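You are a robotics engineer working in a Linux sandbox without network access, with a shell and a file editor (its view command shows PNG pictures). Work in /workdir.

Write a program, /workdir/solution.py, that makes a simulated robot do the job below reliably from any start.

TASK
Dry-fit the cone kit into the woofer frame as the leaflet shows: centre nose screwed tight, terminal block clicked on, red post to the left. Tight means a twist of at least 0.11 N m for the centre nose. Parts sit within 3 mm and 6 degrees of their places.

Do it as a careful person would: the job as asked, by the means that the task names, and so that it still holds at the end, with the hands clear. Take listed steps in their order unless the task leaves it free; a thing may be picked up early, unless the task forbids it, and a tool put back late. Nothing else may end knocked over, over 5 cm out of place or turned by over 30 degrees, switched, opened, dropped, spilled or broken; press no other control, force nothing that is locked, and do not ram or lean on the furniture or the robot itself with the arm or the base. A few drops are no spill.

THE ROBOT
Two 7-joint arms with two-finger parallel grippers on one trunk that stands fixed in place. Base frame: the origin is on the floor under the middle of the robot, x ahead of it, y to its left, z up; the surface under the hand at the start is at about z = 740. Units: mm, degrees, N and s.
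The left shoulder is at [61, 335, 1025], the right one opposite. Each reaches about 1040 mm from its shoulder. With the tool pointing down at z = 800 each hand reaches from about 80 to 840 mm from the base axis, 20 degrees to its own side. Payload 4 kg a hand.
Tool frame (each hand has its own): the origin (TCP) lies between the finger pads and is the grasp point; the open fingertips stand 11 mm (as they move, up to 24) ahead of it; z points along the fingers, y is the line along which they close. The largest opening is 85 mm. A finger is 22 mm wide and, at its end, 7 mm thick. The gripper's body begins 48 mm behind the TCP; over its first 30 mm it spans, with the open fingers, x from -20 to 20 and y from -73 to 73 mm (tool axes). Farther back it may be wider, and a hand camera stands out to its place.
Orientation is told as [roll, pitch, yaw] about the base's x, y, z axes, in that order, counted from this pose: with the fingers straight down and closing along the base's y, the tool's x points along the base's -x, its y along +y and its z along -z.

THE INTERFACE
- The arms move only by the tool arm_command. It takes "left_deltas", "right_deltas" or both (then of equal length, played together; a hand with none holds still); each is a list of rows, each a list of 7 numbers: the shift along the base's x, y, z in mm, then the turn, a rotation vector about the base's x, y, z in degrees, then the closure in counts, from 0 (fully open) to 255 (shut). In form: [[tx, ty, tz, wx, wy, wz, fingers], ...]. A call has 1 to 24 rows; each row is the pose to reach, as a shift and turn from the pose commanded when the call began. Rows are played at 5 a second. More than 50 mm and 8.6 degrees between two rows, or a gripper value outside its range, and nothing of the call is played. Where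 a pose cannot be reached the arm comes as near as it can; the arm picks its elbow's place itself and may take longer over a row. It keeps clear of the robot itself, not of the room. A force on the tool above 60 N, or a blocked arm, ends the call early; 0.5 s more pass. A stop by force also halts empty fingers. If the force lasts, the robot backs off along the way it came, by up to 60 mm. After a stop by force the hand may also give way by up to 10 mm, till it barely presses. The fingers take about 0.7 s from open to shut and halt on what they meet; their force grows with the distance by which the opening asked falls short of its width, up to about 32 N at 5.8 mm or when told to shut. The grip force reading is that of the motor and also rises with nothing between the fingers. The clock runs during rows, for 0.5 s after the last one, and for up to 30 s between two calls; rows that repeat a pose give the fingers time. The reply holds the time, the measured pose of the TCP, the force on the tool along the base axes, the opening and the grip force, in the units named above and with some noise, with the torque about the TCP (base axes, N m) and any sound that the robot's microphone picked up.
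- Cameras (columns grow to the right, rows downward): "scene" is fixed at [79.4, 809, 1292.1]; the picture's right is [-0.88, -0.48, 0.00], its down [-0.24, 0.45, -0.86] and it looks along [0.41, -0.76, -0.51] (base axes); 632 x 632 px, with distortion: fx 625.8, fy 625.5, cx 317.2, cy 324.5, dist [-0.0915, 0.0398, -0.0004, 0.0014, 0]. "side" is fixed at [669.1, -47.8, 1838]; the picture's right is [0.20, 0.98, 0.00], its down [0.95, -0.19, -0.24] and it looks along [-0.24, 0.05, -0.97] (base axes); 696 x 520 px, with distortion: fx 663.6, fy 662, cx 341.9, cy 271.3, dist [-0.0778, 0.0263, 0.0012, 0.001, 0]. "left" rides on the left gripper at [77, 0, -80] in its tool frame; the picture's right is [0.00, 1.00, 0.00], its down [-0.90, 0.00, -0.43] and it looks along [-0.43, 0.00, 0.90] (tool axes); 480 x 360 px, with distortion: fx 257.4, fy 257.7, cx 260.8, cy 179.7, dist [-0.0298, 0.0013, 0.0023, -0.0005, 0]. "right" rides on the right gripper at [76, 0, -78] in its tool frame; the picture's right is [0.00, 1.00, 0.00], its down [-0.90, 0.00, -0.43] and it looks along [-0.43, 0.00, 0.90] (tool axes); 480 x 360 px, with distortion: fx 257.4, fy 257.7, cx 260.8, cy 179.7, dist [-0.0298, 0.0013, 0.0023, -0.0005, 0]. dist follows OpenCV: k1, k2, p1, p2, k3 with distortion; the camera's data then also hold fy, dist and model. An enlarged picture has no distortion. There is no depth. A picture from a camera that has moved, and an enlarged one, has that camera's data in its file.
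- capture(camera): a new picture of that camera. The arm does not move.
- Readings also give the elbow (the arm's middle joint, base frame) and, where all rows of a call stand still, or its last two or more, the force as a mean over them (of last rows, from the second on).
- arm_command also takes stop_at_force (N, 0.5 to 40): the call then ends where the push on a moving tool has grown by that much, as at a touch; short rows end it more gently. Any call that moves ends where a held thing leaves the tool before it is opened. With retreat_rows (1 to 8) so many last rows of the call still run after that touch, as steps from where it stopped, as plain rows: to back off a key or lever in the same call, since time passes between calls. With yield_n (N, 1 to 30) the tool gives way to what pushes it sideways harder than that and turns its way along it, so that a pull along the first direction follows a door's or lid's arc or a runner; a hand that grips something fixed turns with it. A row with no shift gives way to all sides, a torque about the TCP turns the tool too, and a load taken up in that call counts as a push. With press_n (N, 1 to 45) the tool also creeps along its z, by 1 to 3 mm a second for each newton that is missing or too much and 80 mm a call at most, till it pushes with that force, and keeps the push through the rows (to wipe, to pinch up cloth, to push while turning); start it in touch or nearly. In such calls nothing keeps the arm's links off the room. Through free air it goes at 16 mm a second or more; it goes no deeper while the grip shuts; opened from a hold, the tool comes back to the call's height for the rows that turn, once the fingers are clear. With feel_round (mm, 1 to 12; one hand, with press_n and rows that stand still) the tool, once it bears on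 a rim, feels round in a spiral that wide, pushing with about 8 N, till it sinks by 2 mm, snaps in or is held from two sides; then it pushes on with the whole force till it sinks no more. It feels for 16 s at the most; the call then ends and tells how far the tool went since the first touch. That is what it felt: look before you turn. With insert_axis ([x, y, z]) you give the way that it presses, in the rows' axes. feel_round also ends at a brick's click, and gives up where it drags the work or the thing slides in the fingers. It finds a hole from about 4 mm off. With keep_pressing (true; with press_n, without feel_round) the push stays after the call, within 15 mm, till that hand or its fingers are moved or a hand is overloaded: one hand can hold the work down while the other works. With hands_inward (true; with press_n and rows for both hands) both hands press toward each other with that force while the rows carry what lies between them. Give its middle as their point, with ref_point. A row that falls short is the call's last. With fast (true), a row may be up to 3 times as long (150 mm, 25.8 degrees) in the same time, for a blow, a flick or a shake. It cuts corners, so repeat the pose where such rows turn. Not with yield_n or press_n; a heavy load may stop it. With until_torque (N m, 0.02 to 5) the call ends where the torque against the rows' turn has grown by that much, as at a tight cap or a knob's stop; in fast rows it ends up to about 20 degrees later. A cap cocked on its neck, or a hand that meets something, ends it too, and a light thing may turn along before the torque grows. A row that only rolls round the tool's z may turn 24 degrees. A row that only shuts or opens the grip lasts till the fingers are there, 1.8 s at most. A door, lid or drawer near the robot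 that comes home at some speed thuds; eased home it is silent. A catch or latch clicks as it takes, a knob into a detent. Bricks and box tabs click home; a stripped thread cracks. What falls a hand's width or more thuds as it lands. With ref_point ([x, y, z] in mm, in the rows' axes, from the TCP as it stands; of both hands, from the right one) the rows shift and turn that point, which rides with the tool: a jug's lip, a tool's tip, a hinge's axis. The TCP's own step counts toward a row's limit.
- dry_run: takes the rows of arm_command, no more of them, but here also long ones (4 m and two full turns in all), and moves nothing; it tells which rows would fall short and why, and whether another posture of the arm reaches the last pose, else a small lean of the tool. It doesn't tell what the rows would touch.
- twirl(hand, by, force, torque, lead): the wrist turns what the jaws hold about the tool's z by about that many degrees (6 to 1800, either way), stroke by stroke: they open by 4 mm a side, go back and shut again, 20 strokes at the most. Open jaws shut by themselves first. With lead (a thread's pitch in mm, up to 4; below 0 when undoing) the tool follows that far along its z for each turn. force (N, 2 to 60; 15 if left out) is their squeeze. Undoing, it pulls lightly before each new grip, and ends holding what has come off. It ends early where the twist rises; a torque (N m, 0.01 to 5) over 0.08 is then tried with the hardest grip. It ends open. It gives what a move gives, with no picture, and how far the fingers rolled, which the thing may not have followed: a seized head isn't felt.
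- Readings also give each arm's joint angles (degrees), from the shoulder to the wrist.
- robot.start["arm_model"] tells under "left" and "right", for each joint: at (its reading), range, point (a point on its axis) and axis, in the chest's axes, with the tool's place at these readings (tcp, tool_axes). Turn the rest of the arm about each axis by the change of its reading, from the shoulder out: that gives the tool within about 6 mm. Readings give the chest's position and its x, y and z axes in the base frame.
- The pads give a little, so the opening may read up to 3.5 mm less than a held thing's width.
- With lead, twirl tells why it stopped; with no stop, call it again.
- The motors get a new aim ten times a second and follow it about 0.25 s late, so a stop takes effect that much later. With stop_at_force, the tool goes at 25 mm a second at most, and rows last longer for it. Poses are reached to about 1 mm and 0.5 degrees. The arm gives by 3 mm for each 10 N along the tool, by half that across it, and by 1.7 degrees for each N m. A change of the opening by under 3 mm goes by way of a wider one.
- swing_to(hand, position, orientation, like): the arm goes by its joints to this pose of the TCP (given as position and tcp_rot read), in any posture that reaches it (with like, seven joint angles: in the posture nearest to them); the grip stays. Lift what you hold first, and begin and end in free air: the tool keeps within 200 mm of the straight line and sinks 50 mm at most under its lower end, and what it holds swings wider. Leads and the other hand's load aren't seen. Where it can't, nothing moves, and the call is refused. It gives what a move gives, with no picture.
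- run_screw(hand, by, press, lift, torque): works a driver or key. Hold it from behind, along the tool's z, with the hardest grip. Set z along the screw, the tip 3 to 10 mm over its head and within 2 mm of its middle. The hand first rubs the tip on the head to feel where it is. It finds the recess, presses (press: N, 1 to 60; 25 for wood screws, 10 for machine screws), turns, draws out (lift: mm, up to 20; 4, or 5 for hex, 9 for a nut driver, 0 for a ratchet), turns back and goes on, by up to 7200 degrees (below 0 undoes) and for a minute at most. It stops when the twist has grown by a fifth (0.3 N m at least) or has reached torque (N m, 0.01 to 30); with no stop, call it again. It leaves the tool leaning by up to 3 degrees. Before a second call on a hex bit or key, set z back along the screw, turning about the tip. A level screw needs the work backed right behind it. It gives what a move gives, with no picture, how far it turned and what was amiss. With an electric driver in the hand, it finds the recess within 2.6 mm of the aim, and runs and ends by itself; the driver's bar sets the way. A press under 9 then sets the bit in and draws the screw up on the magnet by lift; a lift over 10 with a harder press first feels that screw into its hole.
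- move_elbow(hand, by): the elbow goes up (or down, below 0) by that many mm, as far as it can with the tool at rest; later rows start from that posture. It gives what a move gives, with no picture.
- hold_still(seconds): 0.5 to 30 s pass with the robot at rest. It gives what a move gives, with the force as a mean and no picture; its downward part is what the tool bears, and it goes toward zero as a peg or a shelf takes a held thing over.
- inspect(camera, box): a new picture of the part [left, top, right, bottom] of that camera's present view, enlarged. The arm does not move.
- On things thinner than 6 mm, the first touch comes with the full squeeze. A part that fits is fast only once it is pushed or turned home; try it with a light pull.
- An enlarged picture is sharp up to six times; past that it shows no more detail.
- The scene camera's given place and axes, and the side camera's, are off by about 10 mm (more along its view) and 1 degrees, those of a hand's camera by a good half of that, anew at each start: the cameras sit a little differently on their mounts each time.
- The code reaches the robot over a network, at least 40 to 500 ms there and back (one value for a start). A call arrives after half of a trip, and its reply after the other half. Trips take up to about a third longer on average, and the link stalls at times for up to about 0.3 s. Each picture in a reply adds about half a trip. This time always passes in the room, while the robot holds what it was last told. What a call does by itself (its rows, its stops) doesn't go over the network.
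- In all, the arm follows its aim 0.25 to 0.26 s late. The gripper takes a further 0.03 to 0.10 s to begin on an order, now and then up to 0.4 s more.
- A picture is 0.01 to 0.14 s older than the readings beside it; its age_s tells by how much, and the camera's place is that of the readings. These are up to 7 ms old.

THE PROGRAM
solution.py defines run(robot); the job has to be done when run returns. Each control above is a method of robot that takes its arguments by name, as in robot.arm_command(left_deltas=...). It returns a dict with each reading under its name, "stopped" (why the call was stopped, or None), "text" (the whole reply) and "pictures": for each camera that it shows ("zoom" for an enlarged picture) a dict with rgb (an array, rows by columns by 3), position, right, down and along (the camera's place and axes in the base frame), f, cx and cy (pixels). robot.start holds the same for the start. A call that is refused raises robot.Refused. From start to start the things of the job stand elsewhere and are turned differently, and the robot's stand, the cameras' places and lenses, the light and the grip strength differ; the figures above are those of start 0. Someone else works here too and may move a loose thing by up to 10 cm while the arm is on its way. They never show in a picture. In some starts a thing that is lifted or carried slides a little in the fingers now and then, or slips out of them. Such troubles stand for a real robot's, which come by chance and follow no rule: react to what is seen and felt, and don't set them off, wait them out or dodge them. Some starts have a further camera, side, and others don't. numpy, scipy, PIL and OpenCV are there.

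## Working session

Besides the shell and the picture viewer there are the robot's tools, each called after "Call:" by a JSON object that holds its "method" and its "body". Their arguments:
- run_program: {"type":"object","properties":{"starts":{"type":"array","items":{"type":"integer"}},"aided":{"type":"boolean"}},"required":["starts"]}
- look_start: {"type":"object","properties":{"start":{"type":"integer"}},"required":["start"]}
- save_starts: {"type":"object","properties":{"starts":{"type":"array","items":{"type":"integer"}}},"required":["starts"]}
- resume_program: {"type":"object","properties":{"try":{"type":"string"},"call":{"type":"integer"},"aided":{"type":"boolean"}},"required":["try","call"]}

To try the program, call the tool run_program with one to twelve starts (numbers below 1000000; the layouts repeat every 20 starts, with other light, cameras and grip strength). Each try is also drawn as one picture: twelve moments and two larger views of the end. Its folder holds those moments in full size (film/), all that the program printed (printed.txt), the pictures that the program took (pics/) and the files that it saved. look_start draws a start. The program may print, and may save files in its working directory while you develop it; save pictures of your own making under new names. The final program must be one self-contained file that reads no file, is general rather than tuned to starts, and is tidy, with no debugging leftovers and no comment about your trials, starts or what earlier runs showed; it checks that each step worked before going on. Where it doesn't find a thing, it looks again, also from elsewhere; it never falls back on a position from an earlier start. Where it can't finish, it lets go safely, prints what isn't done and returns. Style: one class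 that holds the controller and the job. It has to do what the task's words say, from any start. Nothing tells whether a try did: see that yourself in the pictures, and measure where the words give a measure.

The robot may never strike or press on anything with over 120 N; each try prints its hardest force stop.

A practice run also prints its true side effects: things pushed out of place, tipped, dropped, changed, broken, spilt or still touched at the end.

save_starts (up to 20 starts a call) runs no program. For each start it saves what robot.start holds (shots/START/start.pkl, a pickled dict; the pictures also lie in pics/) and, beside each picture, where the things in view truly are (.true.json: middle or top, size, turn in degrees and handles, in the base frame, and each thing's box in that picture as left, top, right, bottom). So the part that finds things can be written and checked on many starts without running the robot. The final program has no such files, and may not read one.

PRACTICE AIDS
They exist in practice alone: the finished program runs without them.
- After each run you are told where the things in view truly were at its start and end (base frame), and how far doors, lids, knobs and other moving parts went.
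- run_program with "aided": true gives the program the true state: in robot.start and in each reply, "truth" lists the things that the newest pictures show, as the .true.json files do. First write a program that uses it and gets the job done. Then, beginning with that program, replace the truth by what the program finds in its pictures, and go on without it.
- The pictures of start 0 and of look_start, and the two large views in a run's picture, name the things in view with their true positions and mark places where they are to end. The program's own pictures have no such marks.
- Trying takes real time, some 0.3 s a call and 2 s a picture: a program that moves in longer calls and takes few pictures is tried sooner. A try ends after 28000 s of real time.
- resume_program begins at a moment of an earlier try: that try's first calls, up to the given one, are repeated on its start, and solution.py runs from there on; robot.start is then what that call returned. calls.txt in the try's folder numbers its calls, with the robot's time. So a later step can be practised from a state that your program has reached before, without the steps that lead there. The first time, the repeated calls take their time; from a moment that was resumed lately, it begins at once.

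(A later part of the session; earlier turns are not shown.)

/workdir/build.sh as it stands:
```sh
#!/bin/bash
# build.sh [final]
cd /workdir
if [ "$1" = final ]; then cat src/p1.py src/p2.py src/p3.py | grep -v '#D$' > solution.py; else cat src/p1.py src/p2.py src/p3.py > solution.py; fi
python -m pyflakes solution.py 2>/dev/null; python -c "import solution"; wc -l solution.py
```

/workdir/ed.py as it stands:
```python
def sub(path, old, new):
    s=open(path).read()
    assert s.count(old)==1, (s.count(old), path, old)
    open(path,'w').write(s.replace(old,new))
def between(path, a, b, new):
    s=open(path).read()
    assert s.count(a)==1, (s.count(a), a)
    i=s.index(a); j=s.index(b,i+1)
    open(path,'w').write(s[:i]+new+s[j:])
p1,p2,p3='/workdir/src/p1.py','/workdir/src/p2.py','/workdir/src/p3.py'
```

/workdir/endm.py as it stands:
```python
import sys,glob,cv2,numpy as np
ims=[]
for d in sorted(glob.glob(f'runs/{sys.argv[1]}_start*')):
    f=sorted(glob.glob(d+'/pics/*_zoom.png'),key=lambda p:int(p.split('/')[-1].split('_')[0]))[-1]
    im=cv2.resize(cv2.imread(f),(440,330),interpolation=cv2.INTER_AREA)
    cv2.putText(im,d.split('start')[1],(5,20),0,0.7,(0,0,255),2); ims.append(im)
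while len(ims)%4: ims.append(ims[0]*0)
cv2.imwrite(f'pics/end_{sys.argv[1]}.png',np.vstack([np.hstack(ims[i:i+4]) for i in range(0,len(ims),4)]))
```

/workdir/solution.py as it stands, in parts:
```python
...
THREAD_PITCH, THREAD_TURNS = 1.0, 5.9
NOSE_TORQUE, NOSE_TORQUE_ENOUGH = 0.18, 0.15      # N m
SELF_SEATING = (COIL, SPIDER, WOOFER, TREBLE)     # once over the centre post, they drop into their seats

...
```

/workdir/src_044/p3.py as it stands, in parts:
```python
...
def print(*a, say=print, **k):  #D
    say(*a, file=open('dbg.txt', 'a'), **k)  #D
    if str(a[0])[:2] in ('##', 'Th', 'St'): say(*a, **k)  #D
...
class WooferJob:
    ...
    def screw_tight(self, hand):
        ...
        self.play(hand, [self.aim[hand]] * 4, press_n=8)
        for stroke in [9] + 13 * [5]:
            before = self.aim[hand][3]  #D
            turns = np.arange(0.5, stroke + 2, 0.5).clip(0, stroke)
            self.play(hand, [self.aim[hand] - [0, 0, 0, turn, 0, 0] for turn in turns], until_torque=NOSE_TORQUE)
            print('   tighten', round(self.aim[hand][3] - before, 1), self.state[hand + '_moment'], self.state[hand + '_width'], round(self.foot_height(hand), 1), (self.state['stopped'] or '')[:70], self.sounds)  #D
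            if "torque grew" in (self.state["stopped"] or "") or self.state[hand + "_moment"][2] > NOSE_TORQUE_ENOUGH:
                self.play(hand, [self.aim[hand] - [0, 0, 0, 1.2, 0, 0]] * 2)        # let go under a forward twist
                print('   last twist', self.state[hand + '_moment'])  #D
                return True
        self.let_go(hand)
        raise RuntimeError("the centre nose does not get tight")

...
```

View /workdir/pics/end_044.png

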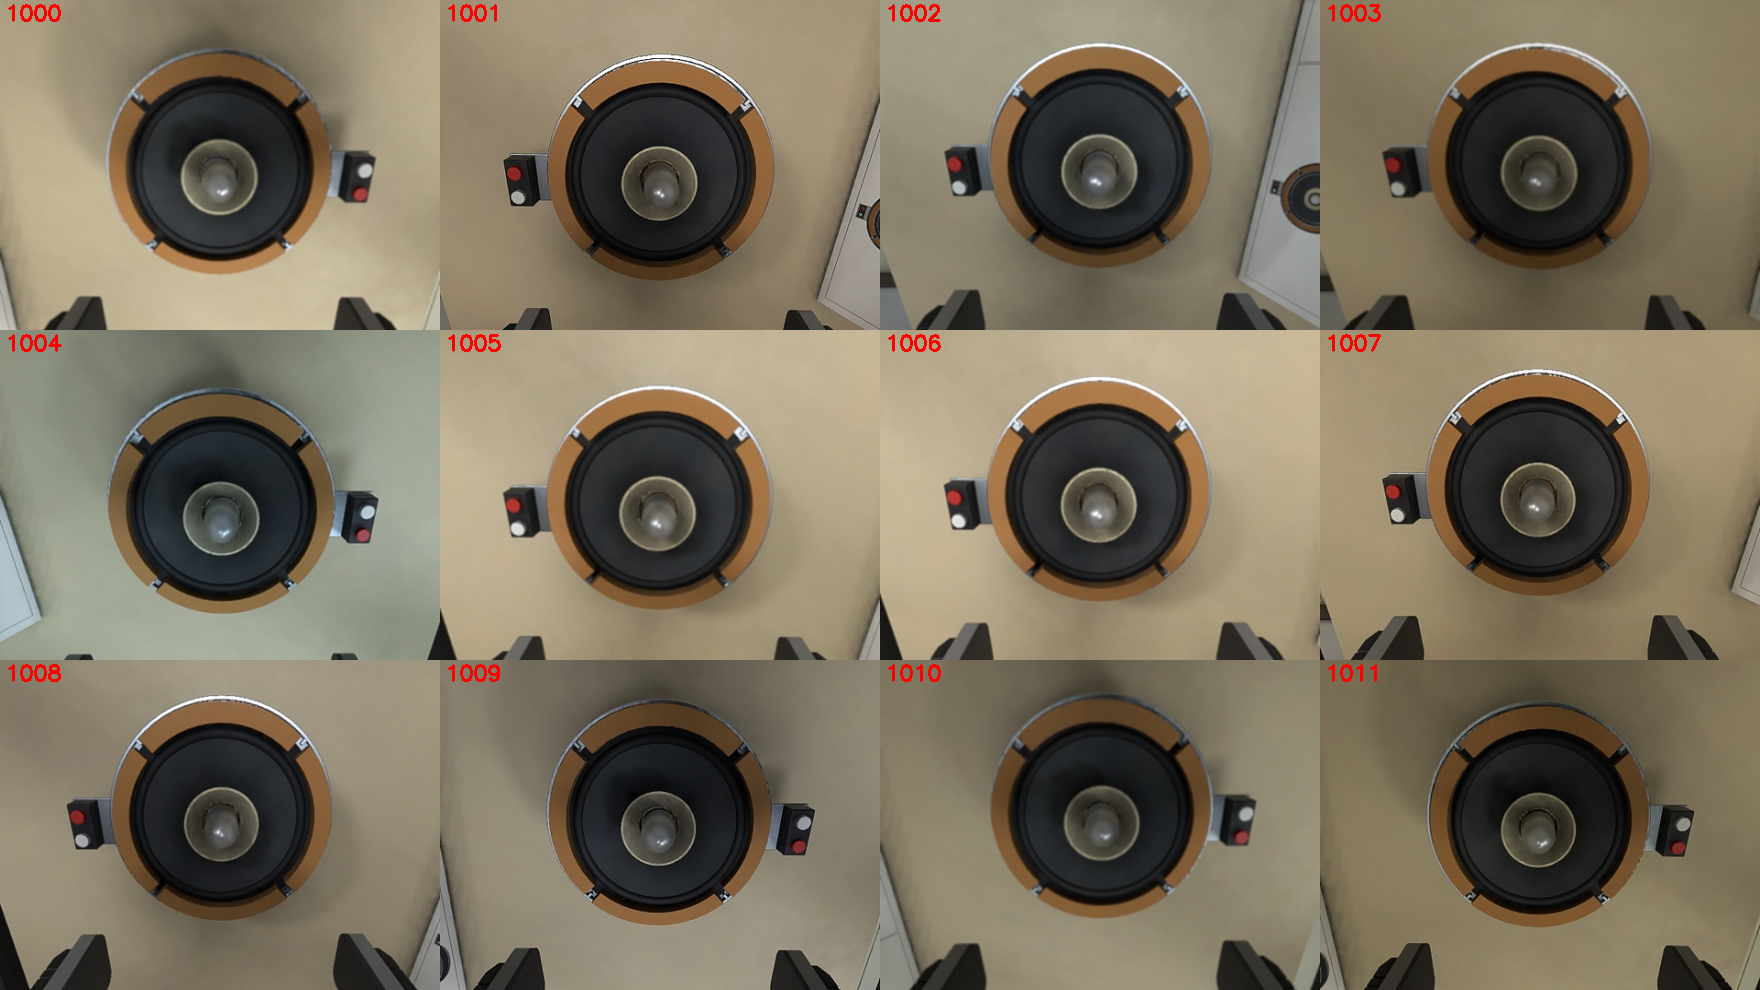

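Call:
{"method": "run_program", "body": {"starts": [1012,1013,1014,1015,1016,1017,1018,1019,1032,1035,1037,1039]}}

```text
start 1012: the program ran to its end; ended at 736 s after 318 calls; force stops 0; side effects: none; picture: runs/045_start1012/film.png
truly, at the start (base frame, mm): voice coil middle [577.0, 84.0, 769.0], turned 122.0 degrees; spider ring middle [287.0, 215.0, 746.0], turned -3.0 degrees; woofer cone middle [550.0, 320.0, 755.0], turned 27.0 degrees; treble cone middle [482.0, -185.0, 750.0], turned -121.0 degrees; gasket arc middle [562.0, -163.0, 745.0], turned 78.0 degrees; gasket arc middle [534.0, -356.0, 745.0], turned 95.0 degrees; gasket arc middle [385.0, -270.0, 745.0], turned -154.0 degrees; gasket arc middle [277.0, -295.0, 745.0], turned -104.0 degrees; centre nose middle [512.0, -262.0, 760.0], turned -141.0 degrees; terminal block middle [645.0, -294.0, 750.0], turned -162.0 degrees; woofer frame middle [417.0, -40.0, 782.0], turned -90.0 degrees; leaflet middle [734.0, -23.0, 873.0], turned -90.0 degrees
truly, at the end (base frame, mm): voice coil middle [430.0, -40.0, 781.0], turned 120.0 degrees; spider ring middle [430.0, -41.0, 782.0], turned -3.0 degrees; woofer cone middle [430.0, -40.0, 803.0], turned 26.0 degrees; treble cone middle [430.0, -41.0, 814.0], turned -125.0 degrees; gasket arc middle [492.0, -41.0, 820.0], turned -91.0 degrees; gasket arc middle [369.0, -40.0, 820.0], turned 89.0 degrees; gasket arc middle [430.0, -102.0, 820.0], turned 179.0 degrees; gasket arc middle [431.0, 22.0, 820.0], turned 0.0 degrees; centre nose middle [430.0, -40.0, 833.0], turned -138.0 degrees; terminal block middle [334.0, -39.0, 822.0], turned -91.0 degrees; round grille middle [410.0, 520.0, 744.0], turned -90.0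 degrees; bezel ring middle [310.0, 520.0, 755.0], turned -90.0 degrees; torn driver middle [510.0, 520.0, 754.0], turned -90.0 degrees; driver middle [390.0, 620.0, 754.0], turned -90.0 degrees
The woofer cone has slipped out; looking for it.
The woofer cone was not caught; looking for it.
The woofer is dry-fitted.

start 1013: the program ran to its end; ended at 633 s after 302 calls; force stops 0; side effects: none; picture: runs/045_start1013/film.png
truly, at the start (base frame, mm): voice coil middle [456.0, 306.0, 769.0], turned 67.0 degrees; spider ring middle [432.0, 398.0, 746.0], turned 28.0 degrees; woofer cone middle [593.0, 213.0, 755.0], turned -154.0 degrees; treble cone middle [585.0, -122.0, 750.0], turned -177.0 degrees; gasket arc middle [623.0, -265.0, 745.0], turned 95.0 degrees; gasket arc middle [398.0, -398.0, 745.0], turned 9.0 degrees; gasket arc middle [363.0, -273.0, 745.0], turned 83.0 degrees; gasket arc middle [793.0, -289.0, 745.0], turned 164.0 degrees; centre nose middle [541.0, -177.0, 760.0], turned -85.0 degrees; terminal block middle [670.0, -388.0, 750.0], turned 78.0 degrees; woofer frame middle [516.0, 10.0, 782.0], turned -90.0 degrees; leaflet middle [844.0, 4.0, 873.0], turned -96.0 degrees
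truly, at the end (base frame, mm): voice coil middle [531.0, 10.0, 781.0], turned 65.0 degrees; spider ring middle [530.0, 10.0, 782.0], turned 26.0 degrees; woofer cone middle [531.0, 11.0, 803.0], turned -156.0 degrees; treble cone middle [531.0, 11.0, 814.0], turned -179.0 degrees; gasket arc middle [530.0, -51.0, 820.0], turned 180.0 degrees; gasket arc middle [531.0, 72.0, 820.0], turned -1.0 degrees; gasket arc middle [468.0, 12.0, 820.0], turned 89.0 degrees; gasket arc middle [592.0, 9.0, 820.0], turned -91.0 degrees; centre nose middle [530.0, 10.0, 833.0], turned -82.0 degrees; terminal block middle [434.0, 12.0, 822.0], turned -91.0 degrees; bezel ring middle [410.0, 570.0, 755.0], turned -90.0 degrees; round grille middle [510.0, 570.0, 744.0], turned -90.0 degrees; torn driver middle [610.0, 570.0, 754.0], turned -90.0 degrees; driver middle [490.0, 670.0, 754.0], turned -90.0 degrees
The woofer is dry-fitted.

start 1014: the program ran to its end; ended at 639 s after 294 calls; force stops 0; side effects: none; picture: runs/045_start1014/film.png
truly, at the start (base frame, mm): voice coil middle [655.0, 150.0, 769.0], turned 162.0 degrees; spider ring middle [487.0, 264.0, 746.0], turned -12.0 degrees; woofer cone middle [686.0, 359.0, 755.0], turned 19.0 degrees; treble cone middle [674.0, -115.0, 750.0], turned 71.0 degrees; gasket arc middle [541.0, -100.0, 745.0], turned 86.0 degrees; gasket arc middle [566.0, -268.0, 745.0], turned 85.0 degrees; gasket arc middle [560.0, -354.0, 745.0], turned 176.0 degrees; gasket arc middle [407.0, -115.0, 745.0], turned 104.0 degrees; centre nose middle [467.0, -100.0, 760.0], turned 19.0 degrees; terminal block middle [673.0, -365.0, 750.0], turned -19.0 degrees; woofer frame middle [516.0, 60.0, 782.0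], turned -90.0 degrees; leaflet middle [831.0, 36.0, 873.0], turned -89.0 degrees
truly, at the end (base frame, mm): voice coil middle [530.0, 60.0, 781.0], turned 159.0 degrees; spider ring middle [530.0, 60.0, 782.0], turned -14.0 degrees; woofer cone middle [529.0, 60.0, 803.0], turned 18.0 degrees; treble cone middle [530.0, 60.0, 814.0], turned 71.0 degrees; gasket arc middle [592.0, 60.0, 820.0], turned -91.0 degrees; gasket arc middle [468.0, 62.0, 820.0], turned 89.0 degrees; gasket arc middle [530.0, -2.0, 820.0], turned 180.0 degrees; gasket arc middle [531.0, 122.0, 820.0], turned 0.0 degrees; centre nose middle [530.0, 60.0, 833.0], turned -13.0 degrees; terminal block middle [434.0, 61.0, 822.0], turned -91.0 degrees; bezel ring middle [410.0, 620.0, 755.0], turned -90.0 degrees; round grille middle [510.0, 620.0, 744.0], turned -90.0 degrees; torn driver middle [610.0, 620.0, 754.0], turned -90.0 degrees; driver middle [490.0, 720.0, 754.0], turned -90.0 degrees
The woofer is dry-fitted.

start 1015: the program ran to its end; ended at 666 s after 291 calls; force stops 0; side effects: none; picture: runs/045_start1015/film.png
truly, at the start (base frame, mm): voice coil middle [443.0, 105.0, 769.0], turned -135.0 degrees; spider ring middle [567.0, 84.0, 746.0], turned 145.0 degrees; woofer cone middle [493.0, 252.0, 755.0], turned 92.0 degrees; treble cone middle [614.0, -211.0, 750.0], turned -178.0 degrees; gasket arc middle [303.0, -224.0, 745.0], turned -58.0 degrees; gasket arc middle [373.0, -414.0, 745.0], turned -74.0 degrees; gasket arc middle [429.0, -288.0, 745.0], turned -167.0 degrees; gasket arc middle [578.0, -358.0, 745.0], turned -176.0 degrees; centre nose middle [423.0, -220.0, 760.0], turned 178.0 degrees; terminal block middle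 [597.0, -305.0, 750.0], turned 12.0 degrees; woofer frame middle [467.0, -90.0, 782.0], turned -90.0 degrees; leaflet middle [761.0, -140.0, 873.0], turned -91.0 degrees
truly, at the end (base frame, mm): voice coil middle [480.0, -90.0, 781.0], turned -134.0 degrees; spider ring middle [481.0, -90.0, 782.0], turned 147.0 degrees; woofer cone middle [480.0, -90.0, 803.0], turned 91.0 degrees; treble cone middle [481.0, -91.0, 814.0], turned -177.0 degrees; gasket arc middle [482.0, -30.0, 820.0], turned 0.0 degrees; gasket arc middle [543.0, -90.0, 820.0], turned -90.0 degrees; gasket arc middle [420.0, -90.0, 820.0], turned 90.0 degrees; gasket arc middle [480.0, -152.0, 820.0], turned 180.0 degrees; centre nose middle [480.0, -90.0, 833.0], turned 154.0 degrees; terminal block middle [384.0, -90.0, 822.0], turned -91.0 degrees; bezel ring middle [360.0, 470.0, 755.0], turned -90.0 degrees; round grille middle [460.0, 470.0, 744.0], turned -90.0 degrees; torn driver middle [560.0, 470.0, 754.0], turned -90.0 degrees; driver middle [440.0, 570.0, 754.0], turned -90.0 degrees; woofer frame middle [467.0, -90.0, 782.0], turned -90.0 degrees
The spider ring was not caught; looking for it.
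The woofer is dry-fitted.

start 1016: the program ran to its end; ended at 714 s after 356 calls; force stops 0; side effects: none; picture: runs/045_start1016/film.png
truly, at the start (base frame, mm): voice coil middle [655.0, 24.0, 769.0], turned 116.0 degrees; spider ring middle [421.0, 153.0, 746.0], turned 70.0 degrees; woofer cone middle [513.0, 335.0, 755.0], turned -57.0 degrees; treble cone middle [662.0, -138.0, 750.0], turned 65.0 degrees; gasket arc middle [377.0, 10.0, 745.0], turned 103.0 degrees; gasket arc middle [460.0, -442.0, 745.0], turned 20.0 degrees; gasket arc middle [494.0, -331.0, 745.0], turned 3.0 degrees; gasket arc middle [628.0, -406.0, 745.0], turned -18.0 degrees; centre nose middle [504.0, -164.0, 760.0], turned -10.0 degrees; terminal block middle [584.0, -259.0, 750.0], turned -153.0 degrees; woofer frame middle [516.0, 10.0, 782.0], turned -90.0 degrees; leaflet middle [823.0, -32.0, 873.0], turned -91.0 degrees
truly, at the end (base frame, mm): voice coil middle [529.0, 12.0, 781.0], turned 113.0 degrees; spider ring middle [529.0, 11.0, 782.0], turned 68.0 degrees; woofer cone middle [529.0, 12.0, 803.0], turned -57.0 degrees; treble cone middle [529.0, 12.0, 814.0], turned 63.0 degrees; gasket arc middle [528.0, -50.0, 820.0], turned 178.0 degrees; gasket arc middle [467.0, 13.0, 820.0], turned 89.0 degrees; gasket arc middle [530.0, 73.0, 820.0], turned -1.0 degrees; gasket arc middle [590.0, 10.0, 820.0], turned -91.0 degrees; centre nose middle [529.0, 11.0, 833.0], turned -9.0 degrees; terminal block middle [433.0, 13.0, 822.0], turned -91.0 degrees; bezel ring middle [410.0, 570.0, 755.0], turned -90.0 degrees; round grille middle [510.0, 570.0, 744.0], turned -90.0 degrees; torn driver middle [610.0, 570.0, 754.0], turned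 -90.0 degrees; driver middle [490.0, 670.0, 754.0], turned -90.0 degrees
The gasket arc is set down for a new grip.
The woofer is dry-fitted.

start 1017: the program ran to its end; ended at 755 s after 319 calls; force stops 0; side effects: none; picture: runs/045_start1017/film.png
truly, at the start (base frame, mm): voice coil middle [289.0, -109.0, 769.0], turned -52.0 degrees; spider ring middle [388.0, 221.0, 746.0], turned 55.0 degrees; woofer cone middle [565.0, 161.0, 755.0], turned -45.0 degrees; treble cone middle [638.0, -78.0, 750.0], turned -25.0 degrees; gasket arc middle [356.0, -437.0, 745.0], turned 142.0 degrees; gasket arc middle [412.0, -176.0, 745.0], turned -9.0 degrees; gasket arc middle [304.0, -203.0, 745.0], turned -83.0 degrees; gasket arc middle [643.0, -483.0, 745.0], turned -41.0 degrees; centre nose middle [596.0, -168.0, 760.0], turned -41.0 degrees; terminal block middle [576.0, -318.0, 750.0], turned -135.0 degrees; woofer frame middle [467.0, -40.0, 782.0], turned -90.0 degrees; leaflet middle [819.0, 22.0, 873.0], turned -89.0 degrees
truly, at the end (base frame, mm): voice coil middle [480.0, -40.0, 781.0], turned -53.0 degrees; spider ring middle [480.0, -41.0, 782.0], turned 55.0 degrees; woofer cone middle [480.0, -40.0, 803.0], turned -44.0 degrees; treble cone middle [480.0, -40.0, 814.0], turned -25.0 degrees; gasket arc middle [479.0, -102.0, 820.0], turned 180.0 degrees; gasket arc middle [418.0, -40.0, 820.0], turned 90.0 degrees; gasket arc middle [542.0, -40.0, 820.0], turned -91.0 degrees; gasket arc middle [482.0, 22.0, 820.0], turned -1.0 degrees; centre nose middle [480.0, -40.0, 833.0], turned -86.0 degrees; terminal block middle [384.0, -39.0, 822.0], turned -91.0 degrees; bezel ring middle [360.0, 520.0, 755.0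], turned -90.0 degrees; round grille middle [460.0, 520.0, 744.0], turned -90.0 degrees; torn driver middle [560.0, 520.0, 754.0], turned -90.0 degrees; driver middle [440.0, 620.0, 754.0], turned -90.0 degrees
The gasket arc has slipped out; looking for it.
The gasket arc was not caught; looking for it.
The woofer is dry-fitted.

start 1018: the program ran to its end; ended at 637 s after 280 calls; force stops 0; side effects: none; picture: runs/045_start1018/film.png
truly, at the start (base frame, mm): voice coil middle [306.0, 309.0, 769.0], turned 5.0 degrees; spider ring middle [322.0, 227.0, 746.0], turned -98.0 degrees; woofer cone middle [506.0, 435.0, 755.0], turned 16.0 degrees; treble cone middle [534.0, -141.0, 750.0], turned 149.0 degrees; gasket arc middle [318.0, -6.0, 745.0], turned 110.0 degrees; gasket arc middle [311.0, -194.0, 745.0], turned -134.0 degrees; gasket arc middle [430.0, -145.0, 745.0], turned 101.0 degrees; gasket arc middle [376.0, -338.0, 745.0], turned -5.0 degrees; centre nose middle [569.0, -232.0, 760.0], turned -94.0 degrees; terminal block middle [521.0, -328.0, 750.0], turned 134.0 degrees; woofer frame middle [466.0, 60.0, 782.0], turned -90.0 degrees; torn driver middle [560.0, 620.0, 754.0], turned -90.0 degrees; round grille middle [460.0, 620.0, 744.0], turned -90.0 degrees; leaflet middle [730.0, 49.0, 873.0], turned -97.0 degrees; bezel ring middle [360.0, 620.0, 755.0], turned -90.0 degrees
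truly, at the end (base frame, mm): voice coil middle [481.0, 59.0, 781.0], turned 5.0 degrees; spider ring middle [481.0, 59.0, 782.0], turned -98.0 degrees; woofer cone middle [481.0, 59.0, 803.0], turned 15.0 degrees; treble cone middle [480.0, 60.0, 814.0], turned 148.0 degrees; gasket arc middle [479.0, -3.0, 820.0], turned 179.0 degrees; gasket arc middle [541.0, 58.0, 820.0], turned -92.0 degrees; gasket arc middle [418.0, 61.0, 820.0], turned 89.0 degrees; gasket arc middle [481.0, 121.0, 820.0], turned -1.0 degrees; centre nose middle [480.0, 60.0, 833.0], turned -92.0 degrees; terminal block middle [384.0, 62.0, 822.0], turned -92.0 degrees; bezel ring middle [360.0, 620.0, 755.0], turned -90.0 degrees; round grille middle [460.0, 620.0, 744.0], turned -90.0 degrees; torn driver middle [560.0, 620.0, 754.0], turned -90.0 degrees; driver middle [440.0, 720.0, 754.0], turned -90.0 degrees; woofer frame middle [467.0, 60.0, 782.0], turned -91.0 degrees
The woofer is dry-fitted.

start 1019: the program ran to its end; ended at 845 s after 347 calls; force stops 0; side effects: none; picture: runs/045_start1019/film.png
truly, at the start (base frame, mm): voice coil middle [286.0, -40.0, 769.0], turned 144.0 degrees; spider ring middle [324.0, 275.0, 746.0], turned -130.0 degrees; woofer cone middle [552.0, 264.0, 755.0], turned -43.0 degrees; treble cone middle [630.0, -50.0, 750.0], turned -29.0 degrees; gasket arc middle [349.0, -137.0, 745.0], turned 135.0 degrees; gasket arc middle [366.0, -287.0, 745.0], turned 112.0 degrees; gasket arc middle [499.0, -86.0, 745.0], turned -56.0 degrees; gasket arc middle [545.0, -375.0, 745.0], turned 32.0 degrees; centre nose middle [618.0, -220.0, 760.0], turned 39.0 degrees; terminal block middle [601.0, -164.0, 750.0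], turned 107.0 degrees; woofer frame middle [466.0, 60.0, 782.0], turned -90.0 degrees; leaflet middle [802.0, 107.0, 873.0], turned -93.0 degrees
truly, at the end (base frame, mm): voice coil middle [480.0, 60.0, 781.0], turned 144.0 degrees; spider ring middle [480.0, 60.0, 782.0], turned -129.0 degrees; woofer cone middle [481.0, 60.0, 803.0], turned -49.0 degrees; treble cone middle [480.0, 60.0, 814.0], turned -27.0 degrees; gasket arc middle [480.0, -3.0, 820.0], turned -180.0 degrees; gasket arc middle [418.0, 60.0, 820.0], turned 90.0 degrees; gasket arc middle [543.0, 59.0, 820.0], turned -91.0 degrees; gasket arc middle [481.0, 121.0, 820.0], turned -1.0 degrees; centre nose middle [480.0, 60.0, 833.0], turned 44.0 degrees; terminal block middle [384.0, 61.0, 822.0], turned -90.0 degrees; bezel ring middle [360.0, 620.0, 755.0], turned -90.0 degrees; round grille middle [460.0, 620.0, 744.0], turned -90.0 degrees; torn driver middle [560.0, 620.0, 754.0], turned -90.0 degrees; driver middle [440.0, 720.0, 754.0], turned -90.0 degrees; woofer frame middle [467.0, 60.0, 782.0], turned -90.0 degrees
The spider ring was not caught; looking for it.
The spider ring has slipped out; looking for it.
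The woofer cone has slipped out; looking for it.
The gasket arc has slipped out; looking for it.
The woofer is dry-fitted.

start 1032: the program ran to its end; ended at 786 s after 366 calls; force stops 0; side effects: none; picture: runs/045_start1032/film.png
truly, at the start (base frame, mm): voice coil middle [577.0, 84.0, 769.0], turned 122.0 degrees; spider ring middle [287.0, 215.0, 746.0], turned -3.0 degrees; woofer cone middle [550.0, 320.0, 755.0], turned 27.0 degrees; treble cone middle [482.0, -185.0, 750.0], turned -121.0 degrees; gasket arc middle [562.0, -163.0, 745.0], turned 78.0 degrees; gasket arc middle [534.0, -356.0, 745.0], turned 95.0 degrees; gasket arc middle [385.0, -270.0, 745.0], turned -154.0 degrees; gasket arc middle [277.0, -295.0, 745.0], turned -104.0 degrees; centre nose middle [512.0, -262.0, 760.0], turned -141.0 degrees; terminal block middle [645.0, -294.0, 750.0], turned -162.0 degrees; leaflet middle [734.0, -23.0, 873.0], turned -90.0 degrees; woofer frame middle [417.0, -40.0, 782.0], turned -90.0 degrees
truly, at the end (base frame, mm): voice coil middle [429.0, -40.0, 781.0], turned -104.0 degrees; spider ring middle [430.0, -41.0, 782.0], turned -2.0 degrees; woofer cone middle [429.0, -39.0, 803.0], turned 27.0 degrees; treble cone middle [430.0, -39.0, 814.0], turned -118.0 degrees; gasket arc middle [491.0, -41.0, 820.0], turned -91.0 degrees; gasket arc middle [369.0, -39.0, 820.0], turned 89.0 degrees; gasket arc middle [431.0, -102.0, 820.0], turned 180.0 degrees; gasket arc middle [429.0, 23.0, 820.0], turned 0.0 degrees; centre nose middle [430.0, -40.0, 833.0], turned -160.0 degrees; terminal block middle [334.0, -39.0, 822.0], turned -91.0 degrees; round grille middle [410.0, 520.0, 744.0], turned -90.0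 degrees; bezel ring middle [310.0, 520.0, 755.0], turned -90.0 degrees; torn driver middle [510.0, 520.0, 754.0], turned -90.0 degrees
The voice coil has slipped out; looking for it.
The voice coil is set down for a new grip.
The woofer is dry-fitted.

start 1035: the program ran to its end; ended at 898 s after 398 calls; force stops 0; side effects: none; picture: runs/045_start1035/film.png
truly, at the start (base frame, mm): voice coil middle [443.0, 105.0, 769.0], turned -135.0 degrees; spider ring middle [567.0, 84.0, 746.0], turned 145.0 degrees; woofer cone middle [493.0, 252.0, 755.0], turned 92.0 degrees; treble cone middle [614.0, -211.0, 750.0], turned -178.0 degrees; gasket arc middle [303.0, -224.0, 745.0], turned -58.0 degrees; gasket arc middle [373.0, -414.0, 745.0], turned -74.0 degrees; gasket arc middle [429.0, -288.0, 745.0], turned -167.0 degrees; gasket arc middle [578.0, -358.0, 745.0], turned -176.0 degrees; centre nose middle [423.0, -220.0, 760.0], turned 178.0 degrees; terminal block middle [597.0, -305.0, 750.0], turned 12.0 degrees; woofer frame middle [467.0, -90.0, 782.0], turned -90.0 degrees; leaflet middle [761.0, -140.0, 873.0], turned -91.0 degrees; torn driver middle [560.0, 470.0, 754.0], turned -90.0 degrees; round grille middle [460.0, 470.0, 744.0], turned -90.0 degrees; bezel ring middle [360.0, 470.0, 755.0], turned -90.0 degrees
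truly, at the end (base frame, mm): voice coil middle [479.0, -89.0, 781.0], turned -129.0 degrees; spider ring middle [479.0, -90.0, 782.0], turned 144.0 degrees; woofer cone middle [479.0, -90.0, 803.0], turned 91.0 degrees; treble cone middle [479.0, -90.0, 814.0], turned -174.0 degrees; gasket arc middle [417.0, -89.0, 820.0], turned 89.0 degrees; gasket arc middle [482.0, -29.0, 820.0], turned -2.0 degrees; gasket arc middle [542.0, -92.0, 820.0], turned -92.0 degrees; gasket arc middle [479.0, -152.0, 820.0], turned 179.0 degrees; centre nose middle [479.0, -90.0, 833.0], turned 154.0 degrees; terminal block middle [383.0, -87.0, 822.0], turned -91.0 degrees; bezel ring middle [360.0, 470.0, 755.0], turned -90.0 degrees; round grille middle [460.0, 470.0, 744.0], turned -90.0 degrees; torn driver middle [560.0, 470.0, 754.0], turned -90.0 degrees; driver middle [440.0, 570.0, 754.0], turned -90.0 degrees; woofer frame middle [466.0, -89.0, 782.0], turned -91.0 degrees
The voice coil is set down for a new grip.
The terminal block has slipped out; looking for it.
The terminal block is set down for a new grip.
The terminal block is set down for a new grip.
The woofer is dry-fitted.

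start 1037: the program ran to its end; ended at 655 s after 301 calls; force stops 0; side effects: none; picture: runs/045_start1037/film.png
truly, at the start (base frame, mm): voice coil middle [289.0, -109.0, 769.0], turned -52.0 degrees; spider ring middle [388.0, 221.0, 746.0], turned 55.0 degrees; woofer cone middle [565.0, 161.0, 755.0], turned -45.0 degrees; treble cone middle [638.0, -78.0, 750.0], turned -25.0 degrees; gasket arc middle [356.0, -437.0, 745.0], turned 142.0 degrees; gasket arc middle [412.0, -176.0, 745.0], turned -9.0 degrees; gasket arc middle [304.0, -203.0, 745.0], turned -83.0 degrees; gasket arc middle [643.0, -483.0, 745.0], turned -41.0 degrees; centre nose middle [596.0, -168.0, 760.0], turned -41.0 degrees; terminal block middle [576.0, -318.0, 750.0], turned -135.0 degrees; woofer frame middle [467.0, -40.0, 782.0], turned -90.0 degrees
truly, at the end (base frame, mm): voice coil middle [480.0, -40.0, 781.0], turned -54.0 degrees; spider ring middle [480.0, -41.0, 782.0], turned 54.0 degrees; woofer cone middle [480.0, -40.0, 803.0], turned -45.0 degrees; treble cone middle [479.0, -40.0, 814.0], turned -25.0 degrees; gasket arc middle [479.0, -102.0, 820.0], turned 179.0 degrees; gasket arc middle [418.0, -40.0, 820.0], turned 89.0 degrees; gasket arc middle [541.0, -42.0, 820.0], turned -91.0 degrees; gasket arc middle [481.0, 21.0, 820.0], turned 0.0 degrees; centre nose middle [480.0, -40.0, 833.0], turned -37.0 degrees; terminal block middle [384.0, -39.0, 822.0], turned -91.0 degrees; bezel ring middle [360.0, 520.0, 755.0], turned -90.0 degrees; round grille middle [460.0, 520.0, 744.0], turned -90.0 degrees; torn driver middle [560.0, 520.0, 754.0], turned -90.0 degrees
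The woofer is dry-fitted.

start 1039: the program ran to its end; ended at 717 s after 300 calls; force stops 0; side effects: none; picture: runs/045_start1039/film.png
truly, at the start (base frame, mm): voice coil middle [287.0, -40.0, 769.0], turned 144.0 degrees; spider ring middle [324.0, 275.0, 746.0], turned -130.0 degrees; woofer cone middle [552.0, 264.0, 755.0], turned -43.0 degrees; treble cone middle [630.0, -50.0, 750.0], turned -29.0 degrees; gasket arc middle [349.0, -137.0, 745.0], turned 135.0 degrees; gasket arc middle [366.0, -286.0, 745.0], turned 112.0 degrees; gasket arc middle [499.0, -85.0, 745.0], turned -56.0 degrees; gasket arc middle [545.0, -375.0, 745.0], turned 32.0 degrees; centre nose middle [618.0, -220.0, 760.0], turned 39.0 degrees; terminal block middle [601.0, -163.0, 750.0], turned 107.0 degrees; woofer frame middle [466.0, 60.0, 782.0], turned -90.0 degrees; leaflet middle [802.0, 107.0, 873.0], turned -93.0 degrees
truly, at the end (base frame, mm): voice coil middle [480.0, 59.0, 781.0], turned 146.0 degrees; spider ring middle [480.0, 59.0, 782.0], turned -129.0 degrees; woofer cone middle [480.0, 60.0, 803.0], turned -45.0 degrees; treble cone middle [480.0, 59.0, 814.0], turned -29.0 degrees; gasket arc middle [482.0, 121.0, 820.0], turned -2.0 degrees; gasket arc middle [479.0, -2.0, 820.0], turned 177.0 degrees; gasket arc middle [542.0, 56.0, 820.0], turned -91.0 degrees; gasket arc middle [419.0, 60.0, 820.0], turned 87.0 degrees; centre nose middle [480.0, 59.0, 833.0], turned 24.0 degrees; terminal block middle [384.0, 62.0, 822.0], turned -92.0 degrees; bezel ring middle [360.0, 620.0, 755.0], turned -90.0 degrees; round grille middle [460.0, 620.0, 744.0], turned -90.0 degrees; torn driver middle [560.0, 620.0, 754.0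], turned -90.0 degrees; driver middle [440.0, 720.0, 754.0], turned -90.0 degrees; woofer frame middle [466.0, 59.0, 782.0], turned -92.0 degrees
The woofer is dry-fitted.
```

```bash
cd /workdir && python endm.py 045
```

```text
(no output)
```

View /workdir/pics/end_045.png

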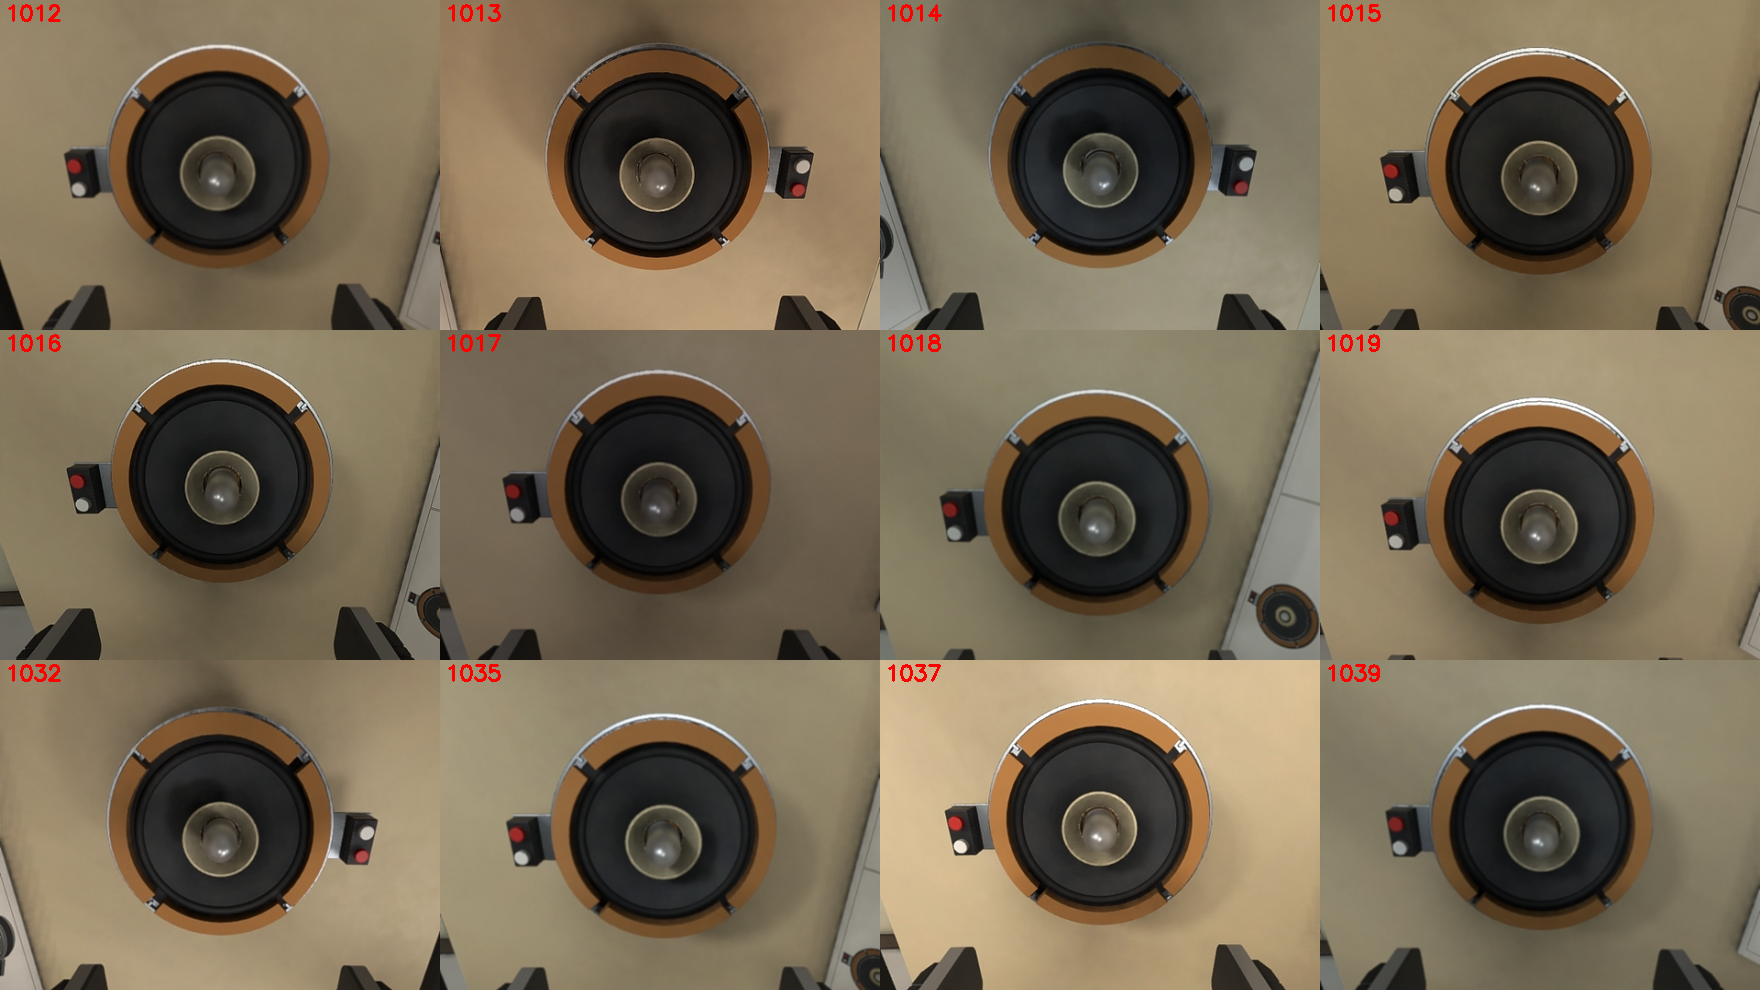

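```bash
cd /workdir && for d in runs/037_start* runs/043_start*; do echo -n "${d#runs/}: "; grep -E 'last twist' $d/dbg.txt | tr '\n' ' '; grep -c -i crack $d/dbg.txt; done; ex(){ grep -v '#D$' $1 | sed -n '/def twirl/,/def insert/p'; }; diff <(ex runs/043_start412/solution.py) <(ex solution.py) && echo "tightening code identical to run 043"; cmp solution.py runs/045_start1012/solution.py && cmp solution.py runs/044_start1000/solution.py && echo "same file as in the 24 tries"; cat runs/044_start*/printed.txt runs/045_start*/printed.txt | grep -E '^(The|Stopped)' | sort | uniq -c; grep -l slipped runs/04[45]_start*/printed.txt | wc -l
```

```text
037_start400:    last twist [0.0, -0.01, 0.15] 0
037_start401:    last twist [0.0, -0.04, 0.14] 0
037_start402:    last twist [-0.04, -0.03, 0.13] 0
037_start403:    last twist [-0.01, -0.01, 0.19] 0
037_start404:    last twist [0.09, -0.03, 0.17] 0
037_start405:    last twist [0.0, -0.01, 0.18] 0
037_start406:    last twist [0.02, 0.0, 0.17] 0
037_start407:    last twist [0.02, 0.02, 0.2] 0
037_start408:    last twist [-0.09, 0.1, 0.19] 0
037_start409:    last twist [-0.03, -0.02, 0.22] 0
037_start410:    last twist [-0.04, 0.0, 0.21] 0
037_start411:    last twist [-0.1, 0.09, 0.18] 0
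043_start412:    last twist [-0.01, 0.01, 0.2] 0
043_start413:    last twist [-0.03, 0.0, 0.24] 0
043_start414:    last twist [0.05, 0.02, 0.15] 0
043_start416:    last twist [-0.04, 0.02, 0.17] 0
043_start417:    last twist [-0.01, 0.01, 0.2] 0
043_start418:    last twist [-0.01, -0.02, 0.21] 0
043_start419:    last twist [-0.07, 0.06, 0.18] 0
043_start420:    last twist [-0.05, 0.03, 0.17] 0
043_start423:    last twist [0.01, -0.01, 0.22] 0
043_start425:    last twist [-0.04, 0.04, 0.18] 0
043_start426:    last twist [0.0, 0.02, 0.17] 0
043_start435:    last twist [0.02, -0.03, 0.2] 0
tightening code identical to run 043
same file as in the 24 tries
      1 The centre nose is set down for a new grip.
      4 The gasket arc has slipped out; looking for it.
      2 The gasket arc is set down for a new grip.
      3 The gasket arc was not caught; looking for it.
      1 The spider ring has slipped out; looking for it.
      3 The spider ring was not caught; looking for it.
      2 The terminal block has slipped out; looking for it.
      3 The terminal block is set down for a new grip.
      1 The voice coil has slipped out; looking for it.
      3 The voice coil is set down for a new grip.
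      2 The woofer cone has slipped out; looking for it.
      1 The woofer cone was not caught; looking for it.
     24 The woofer is dry-fitted.
8
```

```bash
cd /workdir && python - <<'EOF'
from ed import *
sub(p3,'''                print('   last twist', self.state[hand + '_moment'])  #D
                return True
''','''                twist = self.state[hand + "_moment"][2]
                if twist > NOSE_TORQUE_LEAST:
                    print(f"The centre nose is tight at {twist:.2f} N m.")
                    return True
''')
sub(p3,'''NOSE_TORQUE, NOSE_TORQUE_ENOUGH = 0.18, 0.15      # N m
''','''NOSE_TORQUE, NOSE_TORQUE_ENOUGH = 0.18, 0.15      # N m: the rise that stops a stroke, the twist that ends the strokes
NOSE_TORQUE_LEAST = 0.125                         # the twist that the nose must still bear when it is let go
''')
EOF
./build.sh final; awk 'length>120' solution.py; diff solution_044.py solution.py
```

```text
1662 solution.py
760c760,761
< NOSE_TORQUE, NOSE_TORQUE_ENOUGH = 0.18, 0.15      # N m
---
> NOSE_TORQUE, NOSE_TORQUE_ENOUGH = 0.18, 0.15      # N m: the rise that stops a stroke, the twist that ends the strokes
> NOSE_TORQUE_LEAST = 0.125                         # the twist that the nose must still bear when it is let go
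1533c1534,1537
<                 return True
---
>                 twist = self.state[hand + "_moment"][2]
>                 if twist > NOSE_TORQUE_LEAST:
>                     print(f"The centre nose is tight at {twist:.2f} N m.")
>                     return True
```

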